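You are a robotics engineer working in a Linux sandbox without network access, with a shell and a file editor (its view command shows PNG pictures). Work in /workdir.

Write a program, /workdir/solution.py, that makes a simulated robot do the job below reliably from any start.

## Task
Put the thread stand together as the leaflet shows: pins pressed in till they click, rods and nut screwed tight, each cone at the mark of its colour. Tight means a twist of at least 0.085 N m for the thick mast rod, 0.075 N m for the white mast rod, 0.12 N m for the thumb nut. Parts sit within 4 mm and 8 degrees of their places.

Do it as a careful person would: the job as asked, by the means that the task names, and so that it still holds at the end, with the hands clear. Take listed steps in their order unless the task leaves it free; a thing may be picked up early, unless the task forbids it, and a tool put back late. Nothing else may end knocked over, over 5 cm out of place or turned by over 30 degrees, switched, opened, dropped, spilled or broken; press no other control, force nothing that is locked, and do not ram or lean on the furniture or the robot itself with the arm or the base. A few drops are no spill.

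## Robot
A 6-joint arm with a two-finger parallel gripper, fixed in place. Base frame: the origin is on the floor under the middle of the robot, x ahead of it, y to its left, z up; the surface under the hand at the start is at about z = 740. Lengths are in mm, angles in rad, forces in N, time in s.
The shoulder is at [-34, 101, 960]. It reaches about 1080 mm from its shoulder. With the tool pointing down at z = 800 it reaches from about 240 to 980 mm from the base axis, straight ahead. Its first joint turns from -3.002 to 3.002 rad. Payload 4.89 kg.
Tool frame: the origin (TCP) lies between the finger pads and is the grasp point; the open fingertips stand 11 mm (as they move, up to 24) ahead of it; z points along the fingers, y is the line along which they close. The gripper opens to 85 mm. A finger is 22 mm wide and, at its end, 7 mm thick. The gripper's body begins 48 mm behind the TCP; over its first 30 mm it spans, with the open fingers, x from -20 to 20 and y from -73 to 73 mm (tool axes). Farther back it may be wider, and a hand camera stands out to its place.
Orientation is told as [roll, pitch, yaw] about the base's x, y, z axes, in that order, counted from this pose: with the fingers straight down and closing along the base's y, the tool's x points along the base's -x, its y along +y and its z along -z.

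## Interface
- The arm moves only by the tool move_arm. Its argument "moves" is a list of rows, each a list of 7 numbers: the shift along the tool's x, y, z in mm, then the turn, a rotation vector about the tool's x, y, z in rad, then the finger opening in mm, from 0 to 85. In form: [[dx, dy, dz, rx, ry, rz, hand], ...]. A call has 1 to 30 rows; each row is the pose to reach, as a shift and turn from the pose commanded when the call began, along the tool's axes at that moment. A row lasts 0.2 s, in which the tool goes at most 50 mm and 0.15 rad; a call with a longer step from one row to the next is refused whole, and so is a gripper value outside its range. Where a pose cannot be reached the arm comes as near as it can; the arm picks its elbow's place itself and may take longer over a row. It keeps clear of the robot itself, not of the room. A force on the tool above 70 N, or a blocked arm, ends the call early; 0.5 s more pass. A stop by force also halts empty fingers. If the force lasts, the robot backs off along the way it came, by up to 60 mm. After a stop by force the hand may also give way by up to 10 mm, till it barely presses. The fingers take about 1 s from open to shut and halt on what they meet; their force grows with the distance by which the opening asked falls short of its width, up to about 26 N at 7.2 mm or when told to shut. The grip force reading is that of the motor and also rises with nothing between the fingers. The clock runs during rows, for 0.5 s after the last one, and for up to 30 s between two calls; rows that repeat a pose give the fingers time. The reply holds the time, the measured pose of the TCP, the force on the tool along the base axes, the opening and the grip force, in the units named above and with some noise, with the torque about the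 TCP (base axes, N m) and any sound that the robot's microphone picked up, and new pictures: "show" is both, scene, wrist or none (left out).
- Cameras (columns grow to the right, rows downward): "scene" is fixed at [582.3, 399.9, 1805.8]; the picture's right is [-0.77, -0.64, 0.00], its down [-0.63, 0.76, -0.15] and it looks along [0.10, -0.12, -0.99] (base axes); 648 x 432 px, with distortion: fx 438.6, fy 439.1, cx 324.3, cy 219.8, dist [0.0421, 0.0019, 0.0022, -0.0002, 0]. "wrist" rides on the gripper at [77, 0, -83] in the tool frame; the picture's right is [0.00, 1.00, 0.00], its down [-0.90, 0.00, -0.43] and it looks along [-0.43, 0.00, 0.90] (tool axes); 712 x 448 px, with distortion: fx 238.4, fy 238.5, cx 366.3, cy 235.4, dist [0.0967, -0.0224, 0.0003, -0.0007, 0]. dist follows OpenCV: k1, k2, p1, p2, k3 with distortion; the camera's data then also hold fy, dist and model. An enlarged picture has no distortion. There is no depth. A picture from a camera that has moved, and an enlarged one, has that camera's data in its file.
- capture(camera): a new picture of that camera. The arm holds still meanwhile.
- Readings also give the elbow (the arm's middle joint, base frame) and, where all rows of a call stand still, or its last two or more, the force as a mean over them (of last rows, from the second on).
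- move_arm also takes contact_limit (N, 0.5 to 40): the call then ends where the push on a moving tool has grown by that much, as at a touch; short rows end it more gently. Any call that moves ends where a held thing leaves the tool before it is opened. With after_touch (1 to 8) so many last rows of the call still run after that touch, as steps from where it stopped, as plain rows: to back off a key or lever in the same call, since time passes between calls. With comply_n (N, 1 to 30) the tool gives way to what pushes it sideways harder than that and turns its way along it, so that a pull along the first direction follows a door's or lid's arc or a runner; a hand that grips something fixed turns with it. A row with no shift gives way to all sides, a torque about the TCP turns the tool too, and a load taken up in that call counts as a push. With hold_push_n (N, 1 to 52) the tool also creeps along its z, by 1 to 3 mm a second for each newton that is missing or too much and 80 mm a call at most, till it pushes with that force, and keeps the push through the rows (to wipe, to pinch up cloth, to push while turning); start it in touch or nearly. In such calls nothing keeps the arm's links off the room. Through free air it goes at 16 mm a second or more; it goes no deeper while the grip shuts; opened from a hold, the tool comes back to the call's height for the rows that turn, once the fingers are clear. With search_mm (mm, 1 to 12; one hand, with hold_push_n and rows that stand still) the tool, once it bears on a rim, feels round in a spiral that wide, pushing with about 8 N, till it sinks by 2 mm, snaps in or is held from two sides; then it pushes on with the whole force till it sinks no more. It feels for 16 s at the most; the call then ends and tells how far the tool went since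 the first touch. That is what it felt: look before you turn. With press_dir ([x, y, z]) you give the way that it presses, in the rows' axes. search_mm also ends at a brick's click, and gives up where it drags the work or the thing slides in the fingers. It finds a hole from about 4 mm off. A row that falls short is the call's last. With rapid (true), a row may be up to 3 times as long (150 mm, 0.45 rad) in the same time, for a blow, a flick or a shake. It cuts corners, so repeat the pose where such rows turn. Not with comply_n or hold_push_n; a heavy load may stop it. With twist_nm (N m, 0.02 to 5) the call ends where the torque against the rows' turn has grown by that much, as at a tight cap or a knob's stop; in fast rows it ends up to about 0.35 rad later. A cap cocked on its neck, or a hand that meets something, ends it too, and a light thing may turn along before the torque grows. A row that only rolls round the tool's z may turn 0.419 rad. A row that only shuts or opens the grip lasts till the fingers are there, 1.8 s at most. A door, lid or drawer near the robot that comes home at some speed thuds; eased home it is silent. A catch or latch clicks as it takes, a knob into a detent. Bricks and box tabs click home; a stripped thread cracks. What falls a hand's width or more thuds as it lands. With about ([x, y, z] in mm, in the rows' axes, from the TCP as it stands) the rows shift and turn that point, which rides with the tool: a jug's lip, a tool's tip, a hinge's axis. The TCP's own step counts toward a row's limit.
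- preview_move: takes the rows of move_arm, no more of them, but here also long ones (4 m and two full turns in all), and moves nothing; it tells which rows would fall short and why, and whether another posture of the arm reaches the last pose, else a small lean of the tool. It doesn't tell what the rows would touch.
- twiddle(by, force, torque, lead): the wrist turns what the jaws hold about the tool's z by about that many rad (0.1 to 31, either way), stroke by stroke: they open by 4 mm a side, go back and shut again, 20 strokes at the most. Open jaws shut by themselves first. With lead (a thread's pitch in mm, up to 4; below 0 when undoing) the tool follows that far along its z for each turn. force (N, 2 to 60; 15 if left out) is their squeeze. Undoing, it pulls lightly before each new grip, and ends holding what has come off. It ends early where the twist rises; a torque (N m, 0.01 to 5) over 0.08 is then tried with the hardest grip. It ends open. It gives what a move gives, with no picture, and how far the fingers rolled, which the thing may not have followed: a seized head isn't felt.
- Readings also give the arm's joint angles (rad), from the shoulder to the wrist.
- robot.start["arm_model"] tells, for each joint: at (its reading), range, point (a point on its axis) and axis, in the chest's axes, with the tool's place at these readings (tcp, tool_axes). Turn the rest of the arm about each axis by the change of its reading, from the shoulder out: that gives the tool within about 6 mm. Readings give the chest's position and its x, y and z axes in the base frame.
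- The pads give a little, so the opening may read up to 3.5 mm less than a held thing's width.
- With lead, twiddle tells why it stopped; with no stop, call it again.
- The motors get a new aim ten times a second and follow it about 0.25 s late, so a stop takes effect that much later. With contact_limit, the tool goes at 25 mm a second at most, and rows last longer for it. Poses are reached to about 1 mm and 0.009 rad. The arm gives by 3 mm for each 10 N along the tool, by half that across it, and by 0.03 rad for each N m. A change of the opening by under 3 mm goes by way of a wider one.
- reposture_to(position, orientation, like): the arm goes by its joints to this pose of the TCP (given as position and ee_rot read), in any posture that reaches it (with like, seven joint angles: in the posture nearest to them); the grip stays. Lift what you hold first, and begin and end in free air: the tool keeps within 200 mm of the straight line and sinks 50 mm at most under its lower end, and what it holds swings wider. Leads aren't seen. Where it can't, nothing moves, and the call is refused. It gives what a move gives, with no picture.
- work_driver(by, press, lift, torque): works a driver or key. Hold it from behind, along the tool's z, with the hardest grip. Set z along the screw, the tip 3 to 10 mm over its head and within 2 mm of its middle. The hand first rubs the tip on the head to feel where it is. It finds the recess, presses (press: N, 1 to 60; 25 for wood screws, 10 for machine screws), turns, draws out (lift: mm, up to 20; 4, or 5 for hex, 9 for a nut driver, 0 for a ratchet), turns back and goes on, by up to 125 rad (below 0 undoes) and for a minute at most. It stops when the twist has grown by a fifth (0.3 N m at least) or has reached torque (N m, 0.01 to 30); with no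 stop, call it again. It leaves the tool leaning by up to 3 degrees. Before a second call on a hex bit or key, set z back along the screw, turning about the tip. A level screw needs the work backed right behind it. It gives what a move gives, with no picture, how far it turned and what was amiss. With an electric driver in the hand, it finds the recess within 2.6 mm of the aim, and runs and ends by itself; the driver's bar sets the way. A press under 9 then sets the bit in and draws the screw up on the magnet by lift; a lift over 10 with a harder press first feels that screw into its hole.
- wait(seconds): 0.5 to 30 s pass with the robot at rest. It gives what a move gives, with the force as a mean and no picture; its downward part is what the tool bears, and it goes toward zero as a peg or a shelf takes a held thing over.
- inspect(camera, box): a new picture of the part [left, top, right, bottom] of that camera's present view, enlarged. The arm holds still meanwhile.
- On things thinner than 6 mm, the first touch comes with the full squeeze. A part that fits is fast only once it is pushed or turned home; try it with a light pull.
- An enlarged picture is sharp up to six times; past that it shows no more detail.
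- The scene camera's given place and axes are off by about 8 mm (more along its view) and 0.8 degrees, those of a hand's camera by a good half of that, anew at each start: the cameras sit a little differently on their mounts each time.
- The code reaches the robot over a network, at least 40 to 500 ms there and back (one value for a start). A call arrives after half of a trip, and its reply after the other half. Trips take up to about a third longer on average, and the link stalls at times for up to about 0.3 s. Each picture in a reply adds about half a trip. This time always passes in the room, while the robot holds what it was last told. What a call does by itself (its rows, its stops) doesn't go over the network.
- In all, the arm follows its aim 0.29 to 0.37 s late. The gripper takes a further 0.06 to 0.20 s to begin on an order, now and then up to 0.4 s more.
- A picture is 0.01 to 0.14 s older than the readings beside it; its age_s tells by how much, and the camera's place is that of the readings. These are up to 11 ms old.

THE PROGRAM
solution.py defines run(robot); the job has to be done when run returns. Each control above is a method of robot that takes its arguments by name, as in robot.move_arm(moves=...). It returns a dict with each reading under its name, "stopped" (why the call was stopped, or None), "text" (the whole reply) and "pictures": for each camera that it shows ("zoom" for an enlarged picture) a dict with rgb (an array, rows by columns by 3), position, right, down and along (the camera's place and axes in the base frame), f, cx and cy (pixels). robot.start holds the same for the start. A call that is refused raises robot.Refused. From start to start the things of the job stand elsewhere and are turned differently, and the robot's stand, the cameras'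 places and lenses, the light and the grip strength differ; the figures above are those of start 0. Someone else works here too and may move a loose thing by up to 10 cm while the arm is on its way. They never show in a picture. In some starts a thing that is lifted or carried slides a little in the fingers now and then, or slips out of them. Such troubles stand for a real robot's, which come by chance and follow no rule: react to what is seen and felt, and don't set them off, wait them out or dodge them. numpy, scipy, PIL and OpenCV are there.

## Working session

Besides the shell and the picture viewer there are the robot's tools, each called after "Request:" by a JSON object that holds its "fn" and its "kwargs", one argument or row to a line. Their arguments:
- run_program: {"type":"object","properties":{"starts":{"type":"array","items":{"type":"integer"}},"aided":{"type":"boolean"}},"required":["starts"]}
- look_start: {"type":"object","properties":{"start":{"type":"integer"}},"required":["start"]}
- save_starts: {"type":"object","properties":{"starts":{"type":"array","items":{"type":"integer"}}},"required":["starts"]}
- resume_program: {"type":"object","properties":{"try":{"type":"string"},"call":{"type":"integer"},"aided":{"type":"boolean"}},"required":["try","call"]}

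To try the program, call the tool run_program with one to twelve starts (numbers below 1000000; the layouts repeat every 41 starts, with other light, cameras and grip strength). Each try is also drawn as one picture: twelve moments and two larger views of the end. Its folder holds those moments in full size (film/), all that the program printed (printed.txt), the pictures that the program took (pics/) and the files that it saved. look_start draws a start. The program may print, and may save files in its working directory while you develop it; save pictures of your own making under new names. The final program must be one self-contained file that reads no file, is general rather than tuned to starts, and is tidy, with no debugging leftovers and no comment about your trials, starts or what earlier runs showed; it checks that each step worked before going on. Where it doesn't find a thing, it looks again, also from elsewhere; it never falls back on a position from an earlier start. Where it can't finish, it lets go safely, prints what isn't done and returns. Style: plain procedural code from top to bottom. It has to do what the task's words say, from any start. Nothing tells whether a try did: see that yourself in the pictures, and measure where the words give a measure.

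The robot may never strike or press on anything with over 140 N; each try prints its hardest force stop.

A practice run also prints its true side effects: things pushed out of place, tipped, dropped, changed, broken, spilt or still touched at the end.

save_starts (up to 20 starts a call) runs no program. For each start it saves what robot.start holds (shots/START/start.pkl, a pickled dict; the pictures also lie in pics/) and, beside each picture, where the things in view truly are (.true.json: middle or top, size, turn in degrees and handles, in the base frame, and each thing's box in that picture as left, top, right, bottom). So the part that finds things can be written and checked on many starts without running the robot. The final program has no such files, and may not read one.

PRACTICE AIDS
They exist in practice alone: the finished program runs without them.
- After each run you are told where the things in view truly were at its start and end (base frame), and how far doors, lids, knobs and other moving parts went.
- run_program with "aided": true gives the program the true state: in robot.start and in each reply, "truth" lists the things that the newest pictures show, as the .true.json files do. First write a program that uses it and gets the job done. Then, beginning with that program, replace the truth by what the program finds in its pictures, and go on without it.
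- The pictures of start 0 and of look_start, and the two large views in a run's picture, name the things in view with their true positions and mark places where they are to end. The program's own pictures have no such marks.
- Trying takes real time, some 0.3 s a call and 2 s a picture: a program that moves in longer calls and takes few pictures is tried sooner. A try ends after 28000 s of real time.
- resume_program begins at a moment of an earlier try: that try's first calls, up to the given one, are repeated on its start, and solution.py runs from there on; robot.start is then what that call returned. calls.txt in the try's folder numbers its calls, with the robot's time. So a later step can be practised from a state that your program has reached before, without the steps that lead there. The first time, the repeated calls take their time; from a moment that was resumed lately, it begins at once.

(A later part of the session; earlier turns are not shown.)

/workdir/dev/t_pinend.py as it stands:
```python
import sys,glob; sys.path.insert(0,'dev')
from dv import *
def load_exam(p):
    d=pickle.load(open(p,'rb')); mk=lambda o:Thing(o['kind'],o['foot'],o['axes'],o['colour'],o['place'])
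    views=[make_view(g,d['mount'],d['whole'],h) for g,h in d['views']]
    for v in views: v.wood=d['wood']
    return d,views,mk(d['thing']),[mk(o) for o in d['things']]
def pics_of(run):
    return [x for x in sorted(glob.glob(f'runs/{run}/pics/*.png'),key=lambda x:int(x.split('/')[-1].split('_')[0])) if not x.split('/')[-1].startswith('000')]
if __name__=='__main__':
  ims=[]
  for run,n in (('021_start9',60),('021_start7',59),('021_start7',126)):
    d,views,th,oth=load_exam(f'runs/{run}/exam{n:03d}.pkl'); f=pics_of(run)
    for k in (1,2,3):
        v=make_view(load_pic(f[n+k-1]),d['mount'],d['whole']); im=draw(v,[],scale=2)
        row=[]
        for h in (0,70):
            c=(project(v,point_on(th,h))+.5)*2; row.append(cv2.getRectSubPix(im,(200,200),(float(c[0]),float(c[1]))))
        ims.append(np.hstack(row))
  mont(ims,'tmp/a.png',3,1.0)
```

Request:
{"fn": "run_program", "kwargs": {
  "starts": [13,14,15,16,17,18,19,0],
  "aided": true
}}

```text
start 13: the program ran to its end; ended at 1817 s after 721 calls; force stops 0; side effects: none; picture: runs/024_start13/film.png
truly, at the start (base frame, mm): thread stand base middle [754.0, 379.0, 754.0], turned -103.0 degrees; cone holder middle [566.0, 493.0, 758.0], turned 75.0 degrees; red thread cone middle [924.0, 645.0, 782.0], turned -33.0 degrees; cone holder middle [593.0, 567.0, 758.0], turned -104.0 degrees; green thread cone middle [826.0, 628.0, 782.0], turned 19.0 degrees; cone holder middle [729.0, 664.0, 758.0], turned 142.0 degrees; blue thread cone middle [639.0, 657.0, 782.0], turned 159.0 degrees; thread guide ring middle [565.0, 113.0, 746.0], turned 81.0 degrees; spool pin middle [642.0, 238.0, 780.0], turned -112.0 degrees; spool pin middle [684.0, 221.0, 780.0], turned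 -112.0 degrees; spool pin middle [726.0, 204.0, 780.0], turned -112.0 degrees; thick mast rod middle [777.0, 184.0, 793.0], turned -112.0 degrees; white mast rod middle [828.0, 164.0, 793.0], turned -112.0 degrees; thumb nut middle [691.0, 166.0, 748.0], turned -111.0 degrees
truly, at the end (base frame, mm): thread stand base middle [754.0, 379.0, 754.0], turned -103.0 degrees; cone holder middle [739.0, 428.0, 774.0], turned 124.0 degrees; red thread cone middle [924.0, 645.0, 782.0], turned -33.0 degrees; cone holder middle [720.0, 341.0, 774.0], turned -124.0 degrees; green thread cone middle [826.0, 628.0, 782.0], turned 19.0 degrees; cone holder middle [806.0, 368.0, 774.0], turned -126.0 degrees; blue thread cone middle [639.0, 657.0, 782.0], turned 159.0 degrees; thread guide ring middle [565.0, 113.0, 746.0], turned 81.0 degrees; spool pin middle [739.0, 429.0, 780.0], turned -151.0 degrees; spool pin middle [720.0, 341.0, 780.0], turned -100.0 degrees; spool pin middle [806.0, 368.0, 780.0], turned -99.0 degrees; thick mast rod middle [754.0, 379.0, 805.0], turned -26.0 degrees; white mast rod middle [828.0, 164.0, 793.0], turned -112.0 degrees; thumb nut middle [691.0, 166.0, 748.0], turned -111.0 degrees; pin block middle [735.0, 201.0, 750.0], turned -112.0 degrees; pink kit box right front ear middle [590.0, -53.0, 741.0], turned to -0.0 degrees (shut 90.0, open 0.0)
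truly, parts that move: pink kit box right front ear turns from 90 (shut) to 0 (open) degrees: -0 at the start, -0 to -0 on the way, -0 at the end; pink kit box right side turns from 90 (shut) to 0 (open) degrees: -0 at the start, -0 to -0 on the way, -0 at the end; pink kit box inner wall turns from 90 (shut) to 0 (open) degrees: 0 at the start, 0 to 0 on the way, 0 at the end
Trying again: there is no room to grip the red cone.
Trying again: there is no room to grip the red cone.
Trying again: there is no room to grip the red cone.
Trying again: there is no room to grip the red cone.
Trying again: there is no room to grip the red cone.
Trying again: there is no room to grip the red cone.
Trying again: there is no room to grip the red cone.
Trying again: there is no room to grip the red cone.
Trying again: there is no room to grip the red cone.
Stopped: there is no room to grip the red cone. Not done: red cone, green cone, blue cone, white rod, ring, nut.

start 14: the program ran to its end; ended at 2050 s after 935 calls; force stops 0; side effects: none; picture: runs/024_start14/film.png
truly, at the start (base frame, mm): thread stand base middle [667.0, 173.0, 754.0], turned -115.0 degrees; cone holder middle [859.0, 389.0, 758.0], turned 19.0 degrees; red thread cone middle [710.0, 380.0, 782.0], turned -15.0 degrees; cone holder middle [771.0, 433.0, 758.0], turned 20.0 degrees; green thread cone middle [824.0, 304.0, 782.0], turned -108.0 degrees; cone holder middle [533.0, 87.0, 758.0], turned 1.0 degrees; blue thread cone middle [617.0, 455.0, 782.0], turned 163.0 degrees; thread guide ring middle [484.0, -71.0, 746.0], turned -22.0 degrees; spool pin middle [580.0, 29.0, 780.0], turned -105.0 degrees; spool pin middle [623.0, 17.0, 780.0], turned -105.0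 degrees; spool pin middle [667.0, 5.0, 780.0], turned -105.0 degrees; thick mast rod middle [720.0, -9.0, 793.0], turned -105.0 degrees; white mast rod middle [773.0, -24.0, 793.0], turned -105.0 degrees; thumb nut middle [808.0, -213.0, 748.0], turned 146.0 degrees; pin block middle [676.0, 3.0, 750.0], turned -105.0 degrees
truly, at the end (base frame, mm): thread stand base middle [669.0, 173.0, 754.0], turned -117.0 degrees; red thread cone middle [667.0, 224.0, 798.0], turned 21.0 degrees; cone holder middle [626.0, 144.0, 774.0], turned -14.0 degrees; green thread cone middle [626.0, 144.0, 798.0], turned -121.0 degrees; cone holder middle [667.0, 225.0, 774.0], turned -48.0 degrees; blue thread cone middle [715.0, 148.0, 798.0], turned 134.0 degrees; thread guide ring middle [669.0, 173.0, 923.0], turned 32.0 degrees; spool pin middle [666.0, 225.0, 780.0], turned -142.0 degrees; thick mast rod middle [669.0, 173.0, 805.0], turned -46.0 degrees; white mast rod middle [669.0, 173.0, 890.0], turned -20.0 degrees; thumb nut middle [669.0, 173.0, 937.0], turned -170.0 degrees; pin block middle [676.0, 3.0, 750.0], turned -105.0 degrees
truly, parts that move: pink kit box inner wall turns from 90 (shut) to 0 (open) degrees: 0 at the start, 0 to 0 on the way, 0 at the end; pink kit box wall top turns from 90 (shut) to 0 (open) degrees: -0 at the start, -0 to -0 on the way, -0 at the end; pink kit box left front ear turns from 90 (shut) to 0 (open) degrees: -0 at the start, -0 to -0 on the way, -0 at the end; pink kit box right front ear turns from 90 (shut) to 0 (open) degrees: -0 at the start, -0 to -0 on the way, -0 at the end; pink kit box front wall turns from 90 (shut) to 0 (open) degrees: -0 at the start, -0 to -0 on the way, -0 at the end
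Trying again: the holder is not where it was seen.
Trying again: the red cone slipped out of the fingers.
The thread stand is assembled.

start 15: the program ran to its end; ended at 2035 s after 873 calls; force stops 0; side effects: none; picture: runs/024_start15/film.png
truly, at the start (base frame, mm): thread stand base middle [642.0, 263.0, 754.0], turned -99.0 degrees; cone holder middle [466.0, 385.0, 758.0], turned -158.0 degrees; red thread cone middle [730.0, 507.0, 782.0], turned -128.0 degrees; cone holder middle [835.0, 389.0, 758.0], turned -19.0 degrees; green thread cone middle [855.0, 475.0, 782.0], turned 52.0 degrees; cone holder middle [633.0, 571.0, 758.0], turned -96.0 degrees; blue thread cone middle [580.0, 510.0, 782.0], turned 45.0 degrees; thread guide ring middle [429.0, 2.0, 746.0], turned -28.0 degrees; spool pin middle [527.0, 87.0, 780.0], turned -90.0 degrees; spool pin middle [572.0, 87.0, 780.0], turned -90.0 degrees; spool pin middle [617.0, 87.0, 780.0], turned -90.0 degrees; thick mast rod middle [672.0, 87.0, 793.0], turned -90.0 degrees; white mast rod middle [727.0, 87.0, 793.0], turned -90.0 degrees; thumb nut middle [821.0, 13.0, 748.0], turned -143.0 degrees; pink kit box middle [567.0, -276.0, 741.0], turned 171.0 degrees; pink kit box front wall middle [583.0, -177.0, 741.0], turned to -0.0 degrees (shut 90.0, open 0.0)
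truly, at the end (base frame, mm): thread stand base middle [667.0, 342.0, 754.0], turned -101.0 degrees; cone holder middle [651.0, 391.0, 774.0], turned -106.0 degrees; red thread cone middle [651.0, 392.0, 798.0], turned -88.0 degrees; green thread cone middle [633.0, 302.0, 798.0], turned 45.0 degrees; blue thread cone middle [719.0, 332.0, 798.0], turned 27.0 degrees; thread guide ring middle [667.0, 342.0, 923.0], turned 49.0 degrees; spool pin middle [650.0, 391.0, 780.0], turned -14.0 degrees; thick mast rod middle [667.0, 342.0, 805.0], turned -39.0 degrees; white mast rod middle [667.0, 342.0, 890.0], turned 3.0 degrees; thumb nut middle [667.0, 342.0, 937.0], turned 135.0 degrees; pin block middle [627.0, 87.0, 750.0], turned -90.0 degrees
truly, parts that move: pink kit box front wall turns from 90 (shut) to 0 (open) degrees: -0 at the start, -0 to -0 on the way, -0 at the end; pink kit box inner wall turns from 90 (shut) to 0 (open) degrees: 0 at the start, 0 to 0 on the way, 0 at the end; pink kit box wall top turns from 90 (shut) to 0 (open) degrees: -0 at the start, -0 to -0 on the way, -0 at the end; pink kit box left front ear turns from 90 (shut) to 0 (open) degrees: -0 at the start, -0 to -0 on the way, -0 at the end; pink kit box right front ear turns from 90 (shut) to 0 (open) degrees: -0 at the start, -0 to -0 on the way, -0 at the end; pink kit box right side turns from 90 (shut) to 0 (open) degrees: -0 at the start, -0 to -0 on the way, -0 at the end; pink kit box left side turns from 90 (shut) to 0 (open) degrees: -0 at the start, -0 to -0 on the way, -0 at the end
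Trying again: the base has been moved.
Trying again: the holder slipped out of the fingers.
Trying again: the ring slipped out of the fingers.
The thread stand is assembled.

start 16: the program ran to its end; ended at 1683 s after 706 calls; force stops 0; side effects: none; picture: runs/024_start16/film.png
truly, at the start (base frame, mm): thread stand base middle [409.0, 538.0, 754.0], turned -59.0 degrees; cone holder middle [243.0, 491.0, 758.0], turned 66.0 degrees; red thread cone middle [332.0, 818.0, 782.0], turned 111.0 degrees; cone holder middle [223.0, 798.0, 758.0], turned -101.0 degrees; green thread cone middle [463.0, 804.0, 782.0], turned 76.0 degrees; cone holder middle [359.0, 733.0, 758.0], turned -5.0 degrees; blue thread cone middle [119.0, 561.0, 782.0], turned 134.0 degrees; thread guide ring middle [463.0, 218.0, 746.0], turned -18.0 degrees; spool pin middle [453.0, 373.0, 780.0], turned -54.0 degrees; spool pin middle [489.0, 400.0, 780.0], turned -54.0 degrees; spool pin middle [526.0, 426.0, 780.0], turned -54.0 degrees; thick mast rod middle [570.0, 459.0, 793.0], turned -54.0 degrees; white mast rod middle [615.0, 491.0, 793.0], turned -54.0 degrees; thumb nut middle [685.0, 465.0, 748.0], turned -85.0 degrees; pin block middle [534.0, 432.0, 750.0], turned -54.0 degrees
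truly, at the end (base frame, mm): thread stand base middle [408.0, 537.0, 754.0], turned -59.0 degrees; red thread cone middle [363.0, 562.0, 798.0], turned 61.0 degrees; green thread cone middle [409.0, 485.0, 798.0], turned 82.0 degrees; blue thread cone middle [453.0, 565.0, 798.0], turned 107.0 degrees; thread guide ring middle [409.0, 538.0, 923.0], turned 90.0 degrees; thick mast rod middle [408.0, 537.0, 805.0], turned 31.0 degrees; white mast rod middle [408.0, 537.0, 890.0], turned 30.0 degrees; thumb nut middle [408.0, 537.0, 937.0], turned -58.0 degrees; pin block middle [532.0, 432.0, 750.0], turned -54.0 degrees
truly, parts that move: pink kit box right side turns from 90 (shut) to 0 (open) degrees: -0 at the start, -0 to -0 on the way, -0 at the end; pink kit box right front ear turns from 90 (shut) to 0 (open) degrees: -0 at the start, -0 to -0 on the way, -0 at the end; pink kit box right back ear turns from 90 (shut) to 0 (open) degrees: 0 at the start, 0 to 0 on the way, 0 at the end; pink kit box inner wall turns from 90 (shut) to 0 (open) degrees: 0 at the start, 0 to 0 on the way, 0 at the end; pink kit box wall top turns from 90 (shut) to 0 (open) degrees: -0 at the start, -0 to -0 on the way, -0 at the end; pink kit box left front ear turns from 90 (shut) to 0 (open) degrees: -0 at the start, -0 to -0 on the way, -0 at the end
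The thread stand is assembled.

start 17: the program ran to its end; ended at 1882 s after 854 calls; force stops 0; side effects: none; picture: runs/024_start17/film.png
truly, at the start (base frame, mm): thread stand base middle [687.0, 353.0, 754.0], turned -107.0 degrees; cone holder middle [618.0, 642.0, 758.0], turned 162.0 degrees; red thread cone middle [822.0, 579.0, 782.0], turned -84.0 degrees; cone holder middle [904.0, 441.0, 758.0], turned 123.0 degrees; green thread cone middle [935.0, 587.0, 782.0], turned -141.0 degrees; cone holder middle [801.0, 492.0, 758.0], turned 21.0 degrees; blue thread cone middle [599.0, 528.0, 782.0], turned -79.0 degrees; thread guide ring middle [508.0, 103.0, 746.0], turned 109.0 degrees; spool pin middle [629.0, 188.0, 780.0], turned -101.0 degrees; spool pin middle [673.0, 179.0, 780.0], turned -101.0 degrees; spool pin middle [717.0, 170.0, 780.0], turned -101.0 degrees; thick mast rod middle [771.0, 159.0, 793.0], turned -101.0 degrees; white mast rod middle [825.0, 148.0, 793.0], turned -101.0 degrees; thumb nut middle [759.0, 75.0, 748.0], turned -131.0 degrees; pink kit box right front ear middle [555.0, -88.0, 741.0], turned to -0.0 degrees (shut 90.0, open 0.0); pink kit box inner wall middle [662.0, -53.0, 741.0], turned to 0.0 degrees (shut 90.0, open 0.0)
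truly, at the end (base frame, mm): thread stand base middle [689.0, 353.0, 754.0], turned -108.0 degrees; red thread cone middle [680.0, 403.0, 798.0], turned -42.0 degrees; green thread cone middle [651.0, 317.0, 798.0], turned -111.0 degrees; blue thread cone middle [739.0, 336.0, 798.0], turned -97.0 degrees; thread guide ring middle [689.0, 352.0, 923.0], turned 162.0 degrees; spool pin middle [678.0, 403.0, 781.0], turned -48.0 degrees; thick mast rod middle [689.0, 353.0, 805.0], turned 149.0 degrees; white mast rod middle [689.0, 353.0, 890.0], turned -14.0 degrees; thumb nut middle [689.0, 353.0, 937.0], turned -94.0 degrees; pin block middle [727.0, 167.0, 750.0], turned -101.0 degrees; pink kit box right front ear middle [555.0, -88.0, 741.0], turned to -0.0 degrees (shut 90.0, open 0.0)
truly, parts that move: pink kit box right front ear turns from 90 (shut) to 0 (open) degrees: -0 at the start, -0 to -0 on the way, -0 at the end; pink kit box inner wall turns from 90 (shut) to 0 (open) degrees: 0 at the start, 0 to 0 on the way, 0 at the end; pink kit box right side turns from 90 (shut) to 0 (open) degrees: -0 at the start, -0 to -0 on the way, -0 at the end; pink kit box right back ear turns from 90 (shut) to 0 (open) degrees: 0 at the start, 0 to 0 on the way, 0 at the end
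The thread stand is assembled.

start 18: the program ran to its end; ended at 1702 s after 794 calls; force stops 0; side effects: none; picture: runs/024_start18/film.png
truly, at the start (base frame, mm): thread stand base middle [678.0, 369.0, 754.0], turned -99.0 degrees; cone holder middle [867.0, 496.0, 758.0], turned 67.0 degrees; red thread cone middle [838.0, 621.0, 782.0], turned 17.0 degrees; cone holder middle [653.0, 522.0, 758.0], turned -108.0 degrees; green thread cone middle [762.0, 559.0, 782.0], turned -82.0 degrees; cone holder middle [433.0, 548.0, 758.0], turned -60.0 degrees; blue thread cone middle [568.0, 504.0, 782.0], turned -53.0 degrees; thread guide ring middle [484.0, 137.0, 746.0], turned -108.0 degrees; spool pin middle [575.0, 235.0, 780.0], turned -104.0 degrees; spool pin middle [618.0, 224.0, 780.0], turned -104.0 degrees; spool pin middle [662.0, 213.0, 780.0], turned -104.0 degrees; thick mast rod middle [715.0, 199.0, 793.0], turned -104.0 degrees; white mast rod middle [769.0, 186.0, 793.0], turned -104.0 degrees; thumb nut middle [817.0, 156.0, 748.0], turned -136.0 degrees; pin block middle [672.0, 210.0, 750.0], turned -104.0 degrees
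truly, at the end (base frame, mm): thread stand base middle [678.0, 369.0, 754.0], turned -99.0 degrees; red thread cone middle [660.0, 418.0, 798.0], turned -30.0 degrees; green thread cone middle [645.0, 327.0, 798.0], turned -100.0 degrees; cone holder middle [660.0, 418.0, 774.0], turned -37.0 degrees; blue thread cone middle [729.0, 359.0, 798.0], turned -70.0 degrees; thread guide ring middle [678.0, 369.0, 923.0], turned -70.0 degrees; spool pin middle [659.0, 417.0, 780.0], turned -136.0 degrees; thick mast rod middle [678.0, 369.0, 805.0], turned -20.0 degrees; white mast rod middle [678.0, 369.0, 890.0], turned -18.0 degrees; thumb nut middle [678.0, 369.0, 937.0], turned -81.0 degrees; pin block middle [671.0, 211.0, 750.0], turned -104.0 degrees; pink kit box right front ear middle [520.0, -53.0, 741.0], turned to -0.0 degrees (shut 90.0, open 0.0); pink kit box inner wall middle [626.0, -18.0, 741.0], turned to 0.0 degrees (shut 90.0, open 0.0); pink kit box wall top middle [622.0, -44.0, 741.0], turned to -0.0 degrees (shut 90.0, open 0.0)
truly, parts that move: pink kit box right front ear turns from 90 (shut) to 0 (open) degrees: -0 at the start, -0 to -0 on the way, -0 at the end; pink kit box inner wall turns from 90 (shut) to 0 (open) degrees: 0 at the start, 0 to 0 on the way, 0 at the end; pink kit box wall top turns from 90 (shut) to 0 (open) degrees: -0 at the start, -0 to -0 on the way, -0 at the end
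The thread stand is assembled.

start 19: the program ran to its end; ended at 1717 s after 731 calls; force stops 0; side effects: none; picture: runs/024_start19/film.png
truly, at the start (base frame, mm): thread stand base middle [278.0, 636.0, 754.0], turned -72.0 degrees; cone holder middle [107.0, 891.0, 758.0], turned -166.0 degrees; red thread cone middle [218.0, 936.0, 782.0], turned 138.0 degrees; cone holder middle [230.0, 832.0, 758.0], turned -58.0 degrees; green thread cone middle [335.0, 825.0, 782.0], turned 99.0 degrees; cone holder middle [303.0, 919.0, 758.0], turned -68.0 degrees; blue thread cone middle [86.0, 755.0, 782.0], turned 94.0 degrees; thread guide ring middle [268.0, 345.0, 746.0], turned -8.0 degrees; spool pin middle [379.0, 477.0, 780.0], turned -60.0 degrees; spool pin middle [418.0, 500.0, 780.0], turned -60.0 degrees; spool pin middle [457.0, 522.0, 780.0], turned -60.0 degrees; thick mast rod middle [504.0, 550.0, 793.0], turned -60.0 degrees; white mast rod middle [552.0, 578.0, 793.0], turned -60.0 degrees; thumb nut middle [547.0, 439.0, 748.0], turned -88.0 degrees
truly, at the end (base frame, mm): thread stand base middle [278.0, 635.0, 754.0], turned -73.0 degrees; red thread cone middle [240.0, 669.0, 798.0], turned 179.0 degrees; green thread cone middle [266.0, 584.0, 798.0], turned 94.0 degrees; blue thread cone middle [327.0, 651.0, 798.0], turned 72.0 degrees; thread guide ring middle [278.0, 635.0, 923.0], turned 77.0 degrees; spool pin middle [240.0, 670.0, 780.0], turned -3.0 degrees; thick mast rod middle [278.0, 635.0, 805.0], turned 29.0 degrees; white mast rod middle [278.0, 635.0, 890.0], turned 21.0 degrees; thumb nut middle [278.0, 635.0, 937.0], turned -45.0 degrees; pin block middle [465.0, 528.0, 750.0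], turned -60.0 degrees
truly, parts that move: pink kit box right side turns from 90 (shut) to 0 (open) degrees: -0 at the start, -0 to -0 on the way, -0 at the end; pink kit box right front ear turns from 90 (shut) to 0 (open) degrees: -0 at the start, -0 to -0 on the way, -0 at the end; pink kit box inner wall turns from 90 (shut) to 0 (open) degrees: 0 at the start, 0 to 0 on the way, 0 at the end
The thread stand is assembled.

start 0: the program ran to its end; ended at 2096 s after 1017 calls; force stops 0; side effects: none; picture: runs/024_start0/film.png
truly, at the start (base frame, mm): thread stand base middle [722.0, 266.0, 754.0], turned -109.0 degrees; cone holder middle [556.0, 348.0, 758.0], turned 118.0 degrees; red thread cone middle [768.0, 544.0, 782.0], turned 131.0 degrees; cone holder middle [651.0, 464.0, 758.0], turned -66.0 degrees; green thread cone middle [897.0, 390.0, 782.0], turned -51.0 degrees; cone holder middle [848.0, 444.0, 758.0], turned 137.0 degrees; blue thread cone middle [520.0, 544.0, 782.0], turned 170.0 degrees; thread guide ring middle [546.0, 33.0, 746.0], turned -34.0 degrees; spool pin middle [620.0, 120.0, 780.0], turned -99.0 degrees; spool pin middle [664.0, 113.0, 780.0], turned -99.0 degrees; spool pin middle [708.0, 106.0, 780.0], turned -99.0 degrees; thick mast rod middle [763.0, 98.0, 793.0], turned -99.0 degrees; white mast rod middle [817.0, 89.0, 793.0], turned -99.0 degrees; thumb nut middle [868.0, 25.0, 748.0], turned 148.0 degrees
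truly, at the end (base frame, mm): thread stand base middle [723.0, 267.0, 754.0], turned -111.0 degrees; cone holder middle [715.0, 318.0, 774.0], turned 49.0 degrees; red thread cone middle [716.0, 318.0, 798.0], turned 165.0 degrees; green thread cone middle [682.0, 235.0, 798.0], turned -60.0 degrees; blue thread cone middle [771.0, 249.0, 798.0], turned 136.0 degrees; thread guide ring middle [723.0, 267.0, 923.0], turned 39.0 degrees; spool pin middle [715.0, 318.0, 780.0], turned -141.0 degrees; thick mast rod middle [723.0, 267.0, 805.0], turned -18.0 degrees; white mast rod middle [723.0, 267.0, 890.0], turned -143.0 degrees; thumb nut middle [723.0, 267.0, 937.0], turned 164.0 degrees; pin block middle [717.0, 105.0, 750.0], turned -99.0 degrees; pink kit box right front ear middle [555.0, -159.0, 741.0], turned to -0.0 degrees (shut 90.0, open 0.0)
truly, parts that move: pink kit box right front ear turns from 90 (shut) to 0 (open) degrees: -0 at the start, -0 to -0 on the way, -0 at the end; pink kit box right side turns from 90 (shut) to 0 (open) degrees: -0 at the start, -0 to -0 on the way, -0 at the end; pink kit box inner wall turns from 90 (shut) to 0 (open) degrees: 0 at the start, 0 to 0 on the way, 0 at the end; pink kit box wall top turns from 90 (shut) to 0 (open) degrees: -0 at the start, -0 to -0 on the way, -0 at the end; pink kit box front wall turns from 90 (shut) to 0 (open) degrees: -0 at the start, -0 to -0 on the way, -0 at the end; pink kit box left front ear turns from 90 (shut) to 0 (open) degrees: -0 at the start, -0 to -0 on the way, -0 at the end; pink kit box right back ear turns from 90 (shut) to 0 (open) degrees: 0 at the start, 0 to 0 on the way, 0 at the end
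Trying again: the holder is not where it was seen.
Trying again: the ring slipped out of the fingers.
The thread stand is assembled.
```

```bash
cd /workdir; python3 summ.py 024 | sed 's/the //g; s/NOTE //g; s/DROP.*{/{/' | cut -c1-200 | grep -v "no room"; ls runs/024_start13/exam* | head -1; grep -h "snap" runs/024_start17/trace.txt | cut -c1-150; grep "confirm.*<pin seated" runs/024_start17/trace.txt | cut -c1-170
```

```text
== 024_start0
   327 holder: !334 holder is not where it was seen
   334 holder: search 3 spots found(lean1 true-est=[-0.5 -0.6 -0.2] ttilt=0 ) 0.3 15.2
   422 red cone: rimq0.3 15.8
   465 blue cone: rimq0.43 15.0
   644 ring: {('thread guide ring', 547.0, 35.0, 746.0, 0)} !660 ring slipped out of fingers
   660 ring: search 4 spots no found(lean0 true-est=[-1.  -0.2 -0. ] ttilt=0 ) -0.0 14.4
== 024_start13
== 024_start14
   340 holder: !348 holder is not where it was seen
   348 holder: search 1 spots found(lean0 true-est=[-1.   0.6 -0.5] ttilt=0 ) -0.2 15.2
   465 red cone: {('red thread cone', 708.0, 387.0, 782.0, 0)} !479 red cone slipped out of fingers
   479 red cone: search 4 spots found(lean0 true-est=[-0.1  1.1 -0.6] ttilt=0 ) rimq0.0 15.0
   527 green cone: rimq0.3 15.0
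   549 blue cone: rimq0.31 14.8
== 024_start15
   30 thick rod: !45 base has been moved
   294 holder: -0.2 14.7 {('cone holder', 718.0, 332.0, 774.0, 0), ('cone holder', 633.0, 302.0, 774.0, !325 holder slipped out of fingers
   325 holder: search 3 spots no no found(lean0 true-est=[-0.8  0.2 -0.2] ttilt=0 )
   367 red cone: rimq0.0 15.6
   409 blue cone: rimq0.32 15.4
   431 white rod: -0.3 2.1cF -0.0 5.6
   599 ring: {('thread guide ring', 437.0, 13.0, 746.0, 0)} !614 ring slipped out of fingers
   614 ring: search 5 spots no found(lean0 true-est=[-1.   0.9  0.5] ttilt=0 ) 0.2 15.1
== 024_start16
   307 red cone: rimq0.0 15.2
   334 green cone: rimq0.0 13.8
   356 blue cone: rimq0.33 15.0
== 024_start17
   192 pin: [p28 mv-0.7,5.0 lean1.6 err1.6,-5.1 tilt0] 5.0 [p29 mv3.6,0.1 lean1.8 err-2.1,-0.5 tilt2] 3.5c
   416 green cone: rimq0.0 15.5
   441 blue cone: rimq0.29 14.7
== 024_start18
   165 pin: [p25 mv0.1,7.9 lean0.3 err0.8,0.0 tilt0] -0.2 2.3c
   390 green cone: rimq0.0 14.5
   411 blue cone: rimq0.26 14.7
== 024_start19
   350 green cone: rimq0.17 14.6
   372 blue cone: rimq0.3 15.4
runs/024_start13/exam072.pkl
[215]         . move 20  t=505.3 p=[678.8, 406.5, 808.8] F=[-2.0, 0.45, 9.82] Tz=-0.01 w=7.7  ['heard: snap']
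[251]         . move 20  t=577.0 p=[651.1, 317.5, 809.0] F=[-0.45, 2.68, 8.98] Tz=-0.02 w=7.7  ['heard: snap']
[289]         . move 21  t=648.4 p=[738.6, 337.2, 807.8] F=[-1.07, 1.83, 12.8] Tz=-0.02 w=7.3  ['heard: snap']
[227]     confirm pic 30 <pin seated [676.8 402.5 744.8] lean3.1> q=0.95 moved=[0. 0. 0.] true-est=[-1.2  0.2  1.2] ttilt=3 tyaw=-47.0
[262]     confirm pic 35 <pin seated [650.2 316.4 744.8] lean0.6> q=0.99 moved=[0. 0. 0.] true-est=[-0.3  0.9  0.2] ttilt=0 tyaw=-86.0
[301]     confirm pic 40 <pin seated [737.8 336.2 744.8] lean1.1> q=1.00 moved=[0. 0. 0.] true-est=[-0.5  0.8  0.2] ttilt=1 tyaw=-86.0
```

```bash
cd /workdir && grep -h "red cone" runs/024_start13/trace.txt | head -12 | cut -c1-170; grep -h "choose_grasp" -A1 runs/013_start13/trace.txt | grep -A1 "red cone" | head -4 | cut -c1-170
```

```text
[29]   SIGHTED <red cone loose [927.2 644.4 739.9] lean0.0> true-est=[-3.2  0.6 -0.4] ttilt=0 tyaw=-33.0
[376] > do_step red cone
[376]   > pick_up <red cone loose [927.2 644.4 739.9] lean0.0>
[377]     > choose_grasp <red cone loose [927.2 644.4 739.9] lean0.0>
[377]     ! choose_grasp there is no room to grip the red cone
[377]   ! pick_up there is no room to grip the red cone
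[377] ! do_step there is no room to grip the red cone
[377] > do_step red cone
[377]   > search <red cone unseen [927.2 644.4 739.9] lean0.0> [739.6 428.6 744.9]
[391]     > examine <red cone unseen [927.2 644.4 739.9] lean0.0> [744.  349.4 739.9] [-0.2  0.2  1. ]
[397]       POSTURE pic 72 q=0.28 <red cone loose [733.8 349.8 812.4] lean177.2> 8 true-est=[188.1 295.3  12. ] ttilt=0 tyaw=-33.0
[397]     > examine <red cone unseen [927.2 644.4 739.9] lean0.0> [764.  438.9 739.9] [-0.2  0.1  1. ]grep: runs/013_start13/trace.txt: No such file or directory
```

```bash
cd /workdir && ls && ls src dev && wc -l src/*.py && cat build.sh && cat dev/t_cg.py && cat dev/t_spots.py
```

```text
__pycache__
build.sh
dev
mont.py
pic.py
pics
runs
shots
solution.py
src
start0
summ.py
tmp
tr.sh
trace.txt
dev:
cal0.py
collect1.py
collect2.py
dropper.py
drops.py
drops_lib.py
dv.py
e1.py
e10.py
e11.py
e2.py
e3.py
e4.py
e5.py
e6.py
e7.py
e8.py
e9.py
grips.py
lib0.py
mkdata.py
room.py
t_cal.py
t_cg.py
t_cg2.py
t_col.py
t_cred.py
t_fing.py
t_fore.py
t_g1.py
t_g2.py
t_g3.py
t_g4.py
t_g5.py
t_g6.py
t_g7.py
t_hand.py
t_lost.py
t_ov.py
t_parts.py
t_pinend.py
t_prof.py
t_r2.py
t_rad.py
t_ring.py
t_spots.py
t_spots2.py
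t_sur.py
trace.py

src:
10_head.py
20_arm.py
25_shape.py
30_camera.py
35_things.py
40_calibrate.py
45_find.py
50_clear.py
55_look.py
57_lost.py
60_pick.py
70_fit.py
90_main.py
   15 src/10_head.py
  177 src/20_arm.py
   32 src/25_shape.py
  144 src/30_camera.py
  274 src/35_things.py
   33 src/40_calibrate.py
  217 src/45_find.py
  128 src/50_clear.py
  148 src/55_look.py
  160 src/57_lost.py
  173 src/60_pick.py
  282 src/70_fit.py
   75 src/90_main.py
 1858 total
#!/bin/sh
cd /workdir && cat src/*.py "$@" > solution.py && python3 -m py_compile solution.py && wc -l solution.py
import sys,pickle; sys.path.insert(0,'dev')
from dv import *
def job_from(p):
    d=pickle.load(open(p,'rb')); things=[]
    for o in d['things']+[d['thing']]:
        t=Thing(o['kind'],o['foot'],o['axes'],o['colour'],o['place']); things.append(t)
    job=SimpleNamespace(things=things,table=things[0].foot[2],barriers=[],base=things[0],rack=things[1],held=None,opening=85,width=85)
    return job,things[-1],d
if __name__=='__main__':
    job,th,d=job_from(sys.argv[1]); print(th.name,th.foot,th.axes[:,2],natural_yaw(th.foot))
    g=choose_grasp(job,th); print('chosen',np.round(g,2),grasp_cost(th,*g))
    balls=hand_balls(GRIPS[th.kind][2]); axis=th.axes[:,2]
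    for yaw in bearing(axis)+np.array([0,np.pi]):
        for tilt in TILTS:
            pose=grasp_pose(job,th,yaw,tilt); 
            gaps=path_gaps(job,[lifted(pose,balls,job.table+104),pose],balls,known_things(job,th))
            print(f"{wrap(yaw-natural_yaw(th.foot)):.2f} {tilt:.2f} later {tilt+lean_ahead(th,yaw):.2f} cost {grasp_cost(th,yaw,tilt,0,0):.1f} z {pose[2]:.1f}",None if gaps is None else (np.round(gaps[:2],1),round(gaps[2:].min(),1),known_things(job,th)[gaps[2:].argmin()].name))
import sys,glob,re; sys.path.insert(0,'dev')
from t_pinend import *
def mosaic(run,files,mount):
    it=iter(files); robot=SimpleNamespace(start={'pictures':{'scene':load_pic(f'runs/{run}/pics/000_scene.png')}},inspect=lambda **k:{'pictures':{'zoom':load_pic(next(it))}})
    job=SimpleNamespace(robot=robot,scene_mount=mount,pose=np.array([300,-300,1040,-1.,0]))
    return take_scene_mosaic(job)
def cases():
  for run in sorted(x[5:] for x in glob.glob('runs/021_*')):
    f=pics_of(run); cz=load_pic(f'runs/{run}/pics/000_scene.png')['position']
    scene=[i for i,x in enumerate(f) if np.linalg.norm(np.array(json.load(open(x[:-4]+'.json'))['position'])-cz)<1]
    n=next(i for i in range(99) if i not in scene)
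    drops=[(int(m.group(1)),m.group(2)) for m in re.finditer(r'\[(\d+)\] +DROP the (.*) slipped',open(f'runs/{run}/trace.txt').read())]
    first=None
    for s in sorted(glob.glob(f'runs/{run}/spots*.png')):
        k=int(s[-7:-4]); ex=sorted(x for x in glob.glob(f'runs/{run}/exam*.pkl') if int(x[-7:-4])>k)[0]
        d,_,th,others=load_exam(ex)
        if first is None:
            first=mosaic(run,f[:n],np.zeros(6)); seen=find_base(first,others[0].foot,100,740); err=others[0].foot-seen.foot
            mount=np.r_[err@first.axes,0,0,0]; first.centre=first.centre+err
        view=mosaic(run,f[k-n:k],mount)
        # the true place: the last accepted exam before the next spots picture
        nxt=[int(x[-7:-4]) for x in glob.glob(f'runs/{run}/spots*.png') if int(x[-7:-4])>k]+[9999]
        last=sorted(x for x in glob.glob(f'runs/{run}/exam*.pkl') if k<int(x[-7:-4])<min(nxt))[-1]
        true=middle_of(load_exam(last)[2])
        if run.endswith('9') and k==89: true=np.array([804,599,754.])
        job=SimpleNamespace(things=others,base=others[0],rack=others[1],table=others[0].foot[2],first_view=first,table_sides=[],barriers=[])
        yield run,k,job,view,th,true
if __name__=='__main__':
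    pickle.dump([(r,k,{**vars(j),'things':[vars(t) for t in j.things],'base':0,'rack':0},v,th.name,true) for r,k,j,v,th,true in cases()],open('tmp/spots.pkl','wb'))
```

```bash
cd /workdir && cat src/10_head.py src/20_arm.py src/25_shape.py
```

```text
"""Assemble the thread stand: thick rod, pins, holders, cones, white rod, guide ring, thumb nut.

Lengths are in mm and angles in rad. A hand pose is [x, y, z, yaw, tilt]: the fingers always
close along a level line, and a positive tilt points them away from the hand camera.
"""
from copy import copy
from itertools import product
from types import SimpleNamespace

import cv2
import numpy as np
from scipy import ndimage
from scipy.optimize import least_squares
from scipy.spatial.transform import Rotation

# ---------------------------------------------------------------- arm

SHOULDER = np.array([60.0, 0.0, 960.0])
UPPER_ARM, FOREARM, WRIST_SIDE, WRIST_LINK, WRIST_TO_TCP = 425.0, 392.0, 134.0, 100.0, 242.0
ROBOT_POLE = np.array([-80.0, -167.0, 960.0])
TOOL_DOWN = np.diag([-1.0, 1.0, -1.0])
UP = np.array([0.0, 0.0, 1.0])


class Trouble(Exception):
    """A step did not work out; the message says what was seen or felt."""


def wrap(angle, period=2 * np.pi):
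    return (angle + period / 2) % period - period / 2


def heading(angle):
    return np.array([np.cos(angle), np.sin(angle), 0.0])


def bearing(vector):
    return np.arctan2(vector[1], vector[0])


def tool_axes(pose):
    c, s, ct, st = np.cos(pose[3]), np.sin(pose[3]), np.cos(pose[4]), np.sin(pose[4])
    return np.array([[-c * ct, -s, c * st], [-s * ct, c, s * st], [-st, 0.0, -ct]])


def arm_links(pose):
    """Elbow, wrist joints and last joint angle for a pose, or None if it is out of reach."""
    axes = tool_axes(pose)
    wrist = pose[:3] - WRIST_TO_TCP * axes[:, 2]
    radius = np.hypot(*(wrist - SHOULDER)[:2])
    if radius < WRIST_SIDE + 60:
        return None
    swing = bearing(wrist - SHOULDER) - np.arcsin(WRIST_SIDE / radius)
    ahead, side = heading(swing), heading(swing + np.pi / 2)
    link = np.cross(side, axes[:, 2])
    if np.linalg.norm(link) < 0.35:
        return None
    link /= np.linalg.norm(link)
    corner = wrist + WRIST_LINK * link
    out, rise = (corner - SHOULDER) @ ahead, corner[2] - SHOULDER[2]
    span = np.hypot(out, rise)
    if not 150 < span < UPPER_ARM + FOREARM - 1.5 or (rise < -20 and out < 265):
        return None
    lift = np.arctan2(rise, out) + np.arccos(
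        (span ** 2 + UPPER_ARM ** 2 - FOREARM ** 2) / (2 * span * UPPER_ARM))
    roll = np.arctan2(np.cross(link, axes[:, 0]) @ axes[:, 2], link @ axes[:, 0])
    roll = swing - pose[3] + wrap(roll - swing + pose[3])
    if abs(roll) > 2.98 or not -2.3 < swing < 2.0:
        return None
    elbow_out = UPPER_ARM * np.cos(lift)
    pole_out, pole_side = (ROBOT_POLE - SHOULDER) @ ahead, (ROBOT_POLE - SHOULDER) @ side
    if (np.hypot(max(elbow_out - pole_out, pole_out - out, 0), pole_side) < 88
            or np.hypot(elbow_out - pole_out, max(33 - pole_side, pole_side - WRIST_SIDE, 0)) < 120):
        return None
    elbow = SHOULDER + elbow_out * ahead + UPPER_ARM * np.sin(lift) * UP
    return SimpleNamespace(elbow=elbow, forearm_end=corner - WRIST_SIDE * side, corner=corner,
                           wrist=wrist, roll=roll, stretch=span)


def natural_yaw(point):
    """The yaw with the last joint in the middle of its range: the camera is on the robot's side."""
    offset = np.asarray(point)[:2] - SHOULDER[:2]
    return bearing(offset) - np.arcsin(min(1.0, WRIST_SIDE / np.hypot(*offset)))


def hand_pose(point, yaw, tilt=0.0):
    middle = natural_yaw(point)
    return np.array([*point, middle + wrap(yaw - middle), tilt])


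def note_reply(job, reply):
    job.reply = reply
    job.tcp = np.array(reply["position"], float)
    job.axes = Rotation.from_euler("xyz", reply["ee_rot"]).as_matrix() @ TOOL_DOWN
    job.width = reply["gripper_width"]
    job.sounds += " ".join(line for line in reply["text"].split("\n") if line.startswith("heard"))
    if job.held:
        job.held.foot, job.held.axes = job.tcp + job.axes @ job.grip_foot, job.axes @ job.grip_axes


def note_grip(job):
    """Note where the held thing sits in the hand; the fingers centre it."""
    job.grip_foot, job.grip_axes = (job.held.foot - job.tcp) @ job.axes, job.axes.T @ job.held.axes
    job.grip_foot[1] = 0.0
    axis = job.grip_axes[:, 2]
    job.grip_axes = Rotation.from_rotvec(np.cross(axis, axis * [1, 0, 1])).as_matrix() @ job.grip_axes


def adopt_measured_pose(job):
    """Take the measured pose as the commanded one, after a call that chose its own end."""
    job.aim, job.aim_axes, job.trust = job.tcp.copy(), job.axes.copy(), 1
    swing, roll = job.reply["joint angles"][0], job.reply["joint angles"][6]
    yaw = bearing(job.axes[:, 1]) - np.pi / 2
    tilt = np.arctan2(job.axes[:, 2] @ heading(yaw), -job.axes[2, 2])
    job.pose = np.array([*job.tcp, swing - roll + wrap(yaw - swing + roll), tilt])


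def check_held(job):
    """Raise if the fingers have shut on nothing."""
    mean_force(job, 1.0)
    if job.width < job.grip_width / 2:
        lost, job.held = job.held, None
        lost.place = "unseen"
        set_fingers(job, 20)
        raise Trouble(f"the {lost.name} slipped out of the fingers")


def send_rows(job, poses, **options):
    """One call through these poses. Returns why it ended early, or None."""
    rows = [[*(job.aim_axes.T @ (pose[:3] - job.aim)),
             *Rotation.from_matrix(job.aim_axes.T @ tool_axes(pose)).as_rotvec(), job.opening]
            for pose in poses]
    first = job.pose
    note_reply(job, job.robot.move_arm(moves=np.round(rows, 4).tolist(), **options))
    stop = job.reply["stopped"]
    if not stop and "out of reach" in job.reply["text"]:
        stop = "out of reach"
    if job.held and (job.width < job.grip_width / 2 or "left the tool" in (stop or "")):
        adopt_measured_pose(job)
        check_held(job)
    if stop and "row's line" in stop and np.allclose(first[3:], poses[-1][3:], atol=0.02):
        way = poses[-1][:3] - first[:3]
        share = (job.tcp - first[:3]) @ way / max(way @ way, 1e-9)
        job.pose, job.trust = np.array([*(first[:3] + share * way), *poses[-1][3:]]), 3
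    elif stop:
        adopt_measured_pose(job)
        return stop
    else:
        job.pose = np.array(poses[-1], float)
    job.aim, job.aim_axes = job.pose[:3].copy(), tool_axes(job.pose)
    if not stop and np.linalg.norm(job.reply["wrist_force"]) < 2.5:
        job.trust = min(job.trust + 1, 12)
        slip = Rotation.from_matrix(job.axes @ job.aim_axes.T).as_rotvec()
        job.aim += (job.tcp - job.aim) / job.trust
        job.aim_axes = Rotation.from_rotvec(slip / job.trust).as_matrix() @ job.aim_axes
    return stop


def move(job, *waypoints, step=45.0, turn=0.13, settle=1, **options):
    """Go through the waypoints in straight lines, easing in and out of fast moves."""
    corners = np.array([job.pose, *waypoints], float)
    legs = np.diff(corners, axis=0)
    rows = np.maximum(np.linalg.norm(legs[:, :3], axis=1) / step, np.linalg.norm(legs[:, 3:], axis=1) / turn)
    marks = np.concatenate([[0.0], np.cumsum(rows + 1e-6)])
    count = max(1, int(np.ceil(marks[-1] - 0.01)))
    poses = []
    for part in np.array_split(np.arange(count), -(-count // 24)):
        shares = np.ones(len(part))
        if step > 10 and len(part) > 1:
            shares = np.concatenate([[0.35, 0.65], shares[2:], [0.65, 0.35]])
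        at = (part[0] + np.cumsum(shares)) * marks[-1] / count
        poses = list(np.stack([np.interp(at, marks, column) for column in corners.T], axis=1))
        stop = send_rows(job, poses + [poses[-1]] * settle, **options)
        if stop:
            return stop
    return None


def shifted(pose, shift):
    return pose + np.array([*shift, 0.0, 0.0])


def set_fingers(job, opening):
    job.opening = float(np.clip(opening, 0.0, 85.0))
    note_reply(job, job.robot.move_arm(moves=[[0, 0, 0, 0, 0, 0, job.opening]]))


def mean_force(job, seconds=0.6):
    note_reply(job, job.robot.wait(seconds=seconds))
    return np.array(job.reply.get("mean force", job.reply["wrist_force"]), float)


def fingertip_lead(opening):
    """How far the fingertips stand ahead of the TCP."""
    return np.sqrt(57.5 ** 2 - (opening / 2 - 5.7) ** 2) - 33.2


def hand_balls(opening):
    """Rows of x, y, z and radius, in tool axes, that cover the fingers, the gripper and the camera."""
    half, tip = opening / 2, fingertip_lead(opening)
    finger = [[x, half + y, tip - z, 0] for x in (-11, -4, 4, 11) for y in (0, 7.5) for z in (0, 9, 18, 27)]
    finger += [[x, half + 13.5, tip - z, 0] for x in (-7, 0, 7) for z in (5, 14, 23)]
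    finger += [[x, half + y, tip - z, 7] for x in (-7, 7) for y, z in ((8, 37), (16, 45), (25, 51))]
    finger += [[x, y, z, 8] for x in (-12, 12) for y, z in ((half + 8, tip - 45), (half / 2 + 10, tip / 2 - 61))]
    finger += [[x, y, z, 8] for x in (-6, 6) for y, z in ((half / 2 + 43, tip - 68), (58, tip - 88))]
    middle = [[0, 0, -76, 22], [0, 0, -105, 39], [0, 0, -140, 41], [0, 0, -180, 43], [0, 0, -215, 46],
              [50, 0, -112, 22], [82, 0, -98, 26]]
    return np.array(finger + [[x, -y, z, r] for x, y, z, r in finger] + middle, float)


def arm_balls(pose, balls):
    """The hand's balls and those of the arm's links in the base frame, or None if out of reach."""
    links = arm_links(pose)
    if links is None:
        return None
    side = links.corner - links.forearm_end
    chain = [(links.wrist, 1.25 * links.corner - 0.25 * links.wrist, 58, 4), (links.corner, links.forearm_end, 58, 3),
             (1.12 * links.forearm_end - 0.12 * links.elbow, links.elbow, 56, 9),
             (links.elbow + side, SHOULDER + side, 66, 7), (links.elbow, links.elbow + side, 68, 2)]
    rows = [np.column_stack([np.linspace(start, end, count), np.full(count, radius)])
            for start, end, radius, count in chain]
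    return np.vstack([np.column_stack([pose[:3] + balls[:, :3] @ tool_axes(pose).T, balls[:, 3]]), *rows])
```

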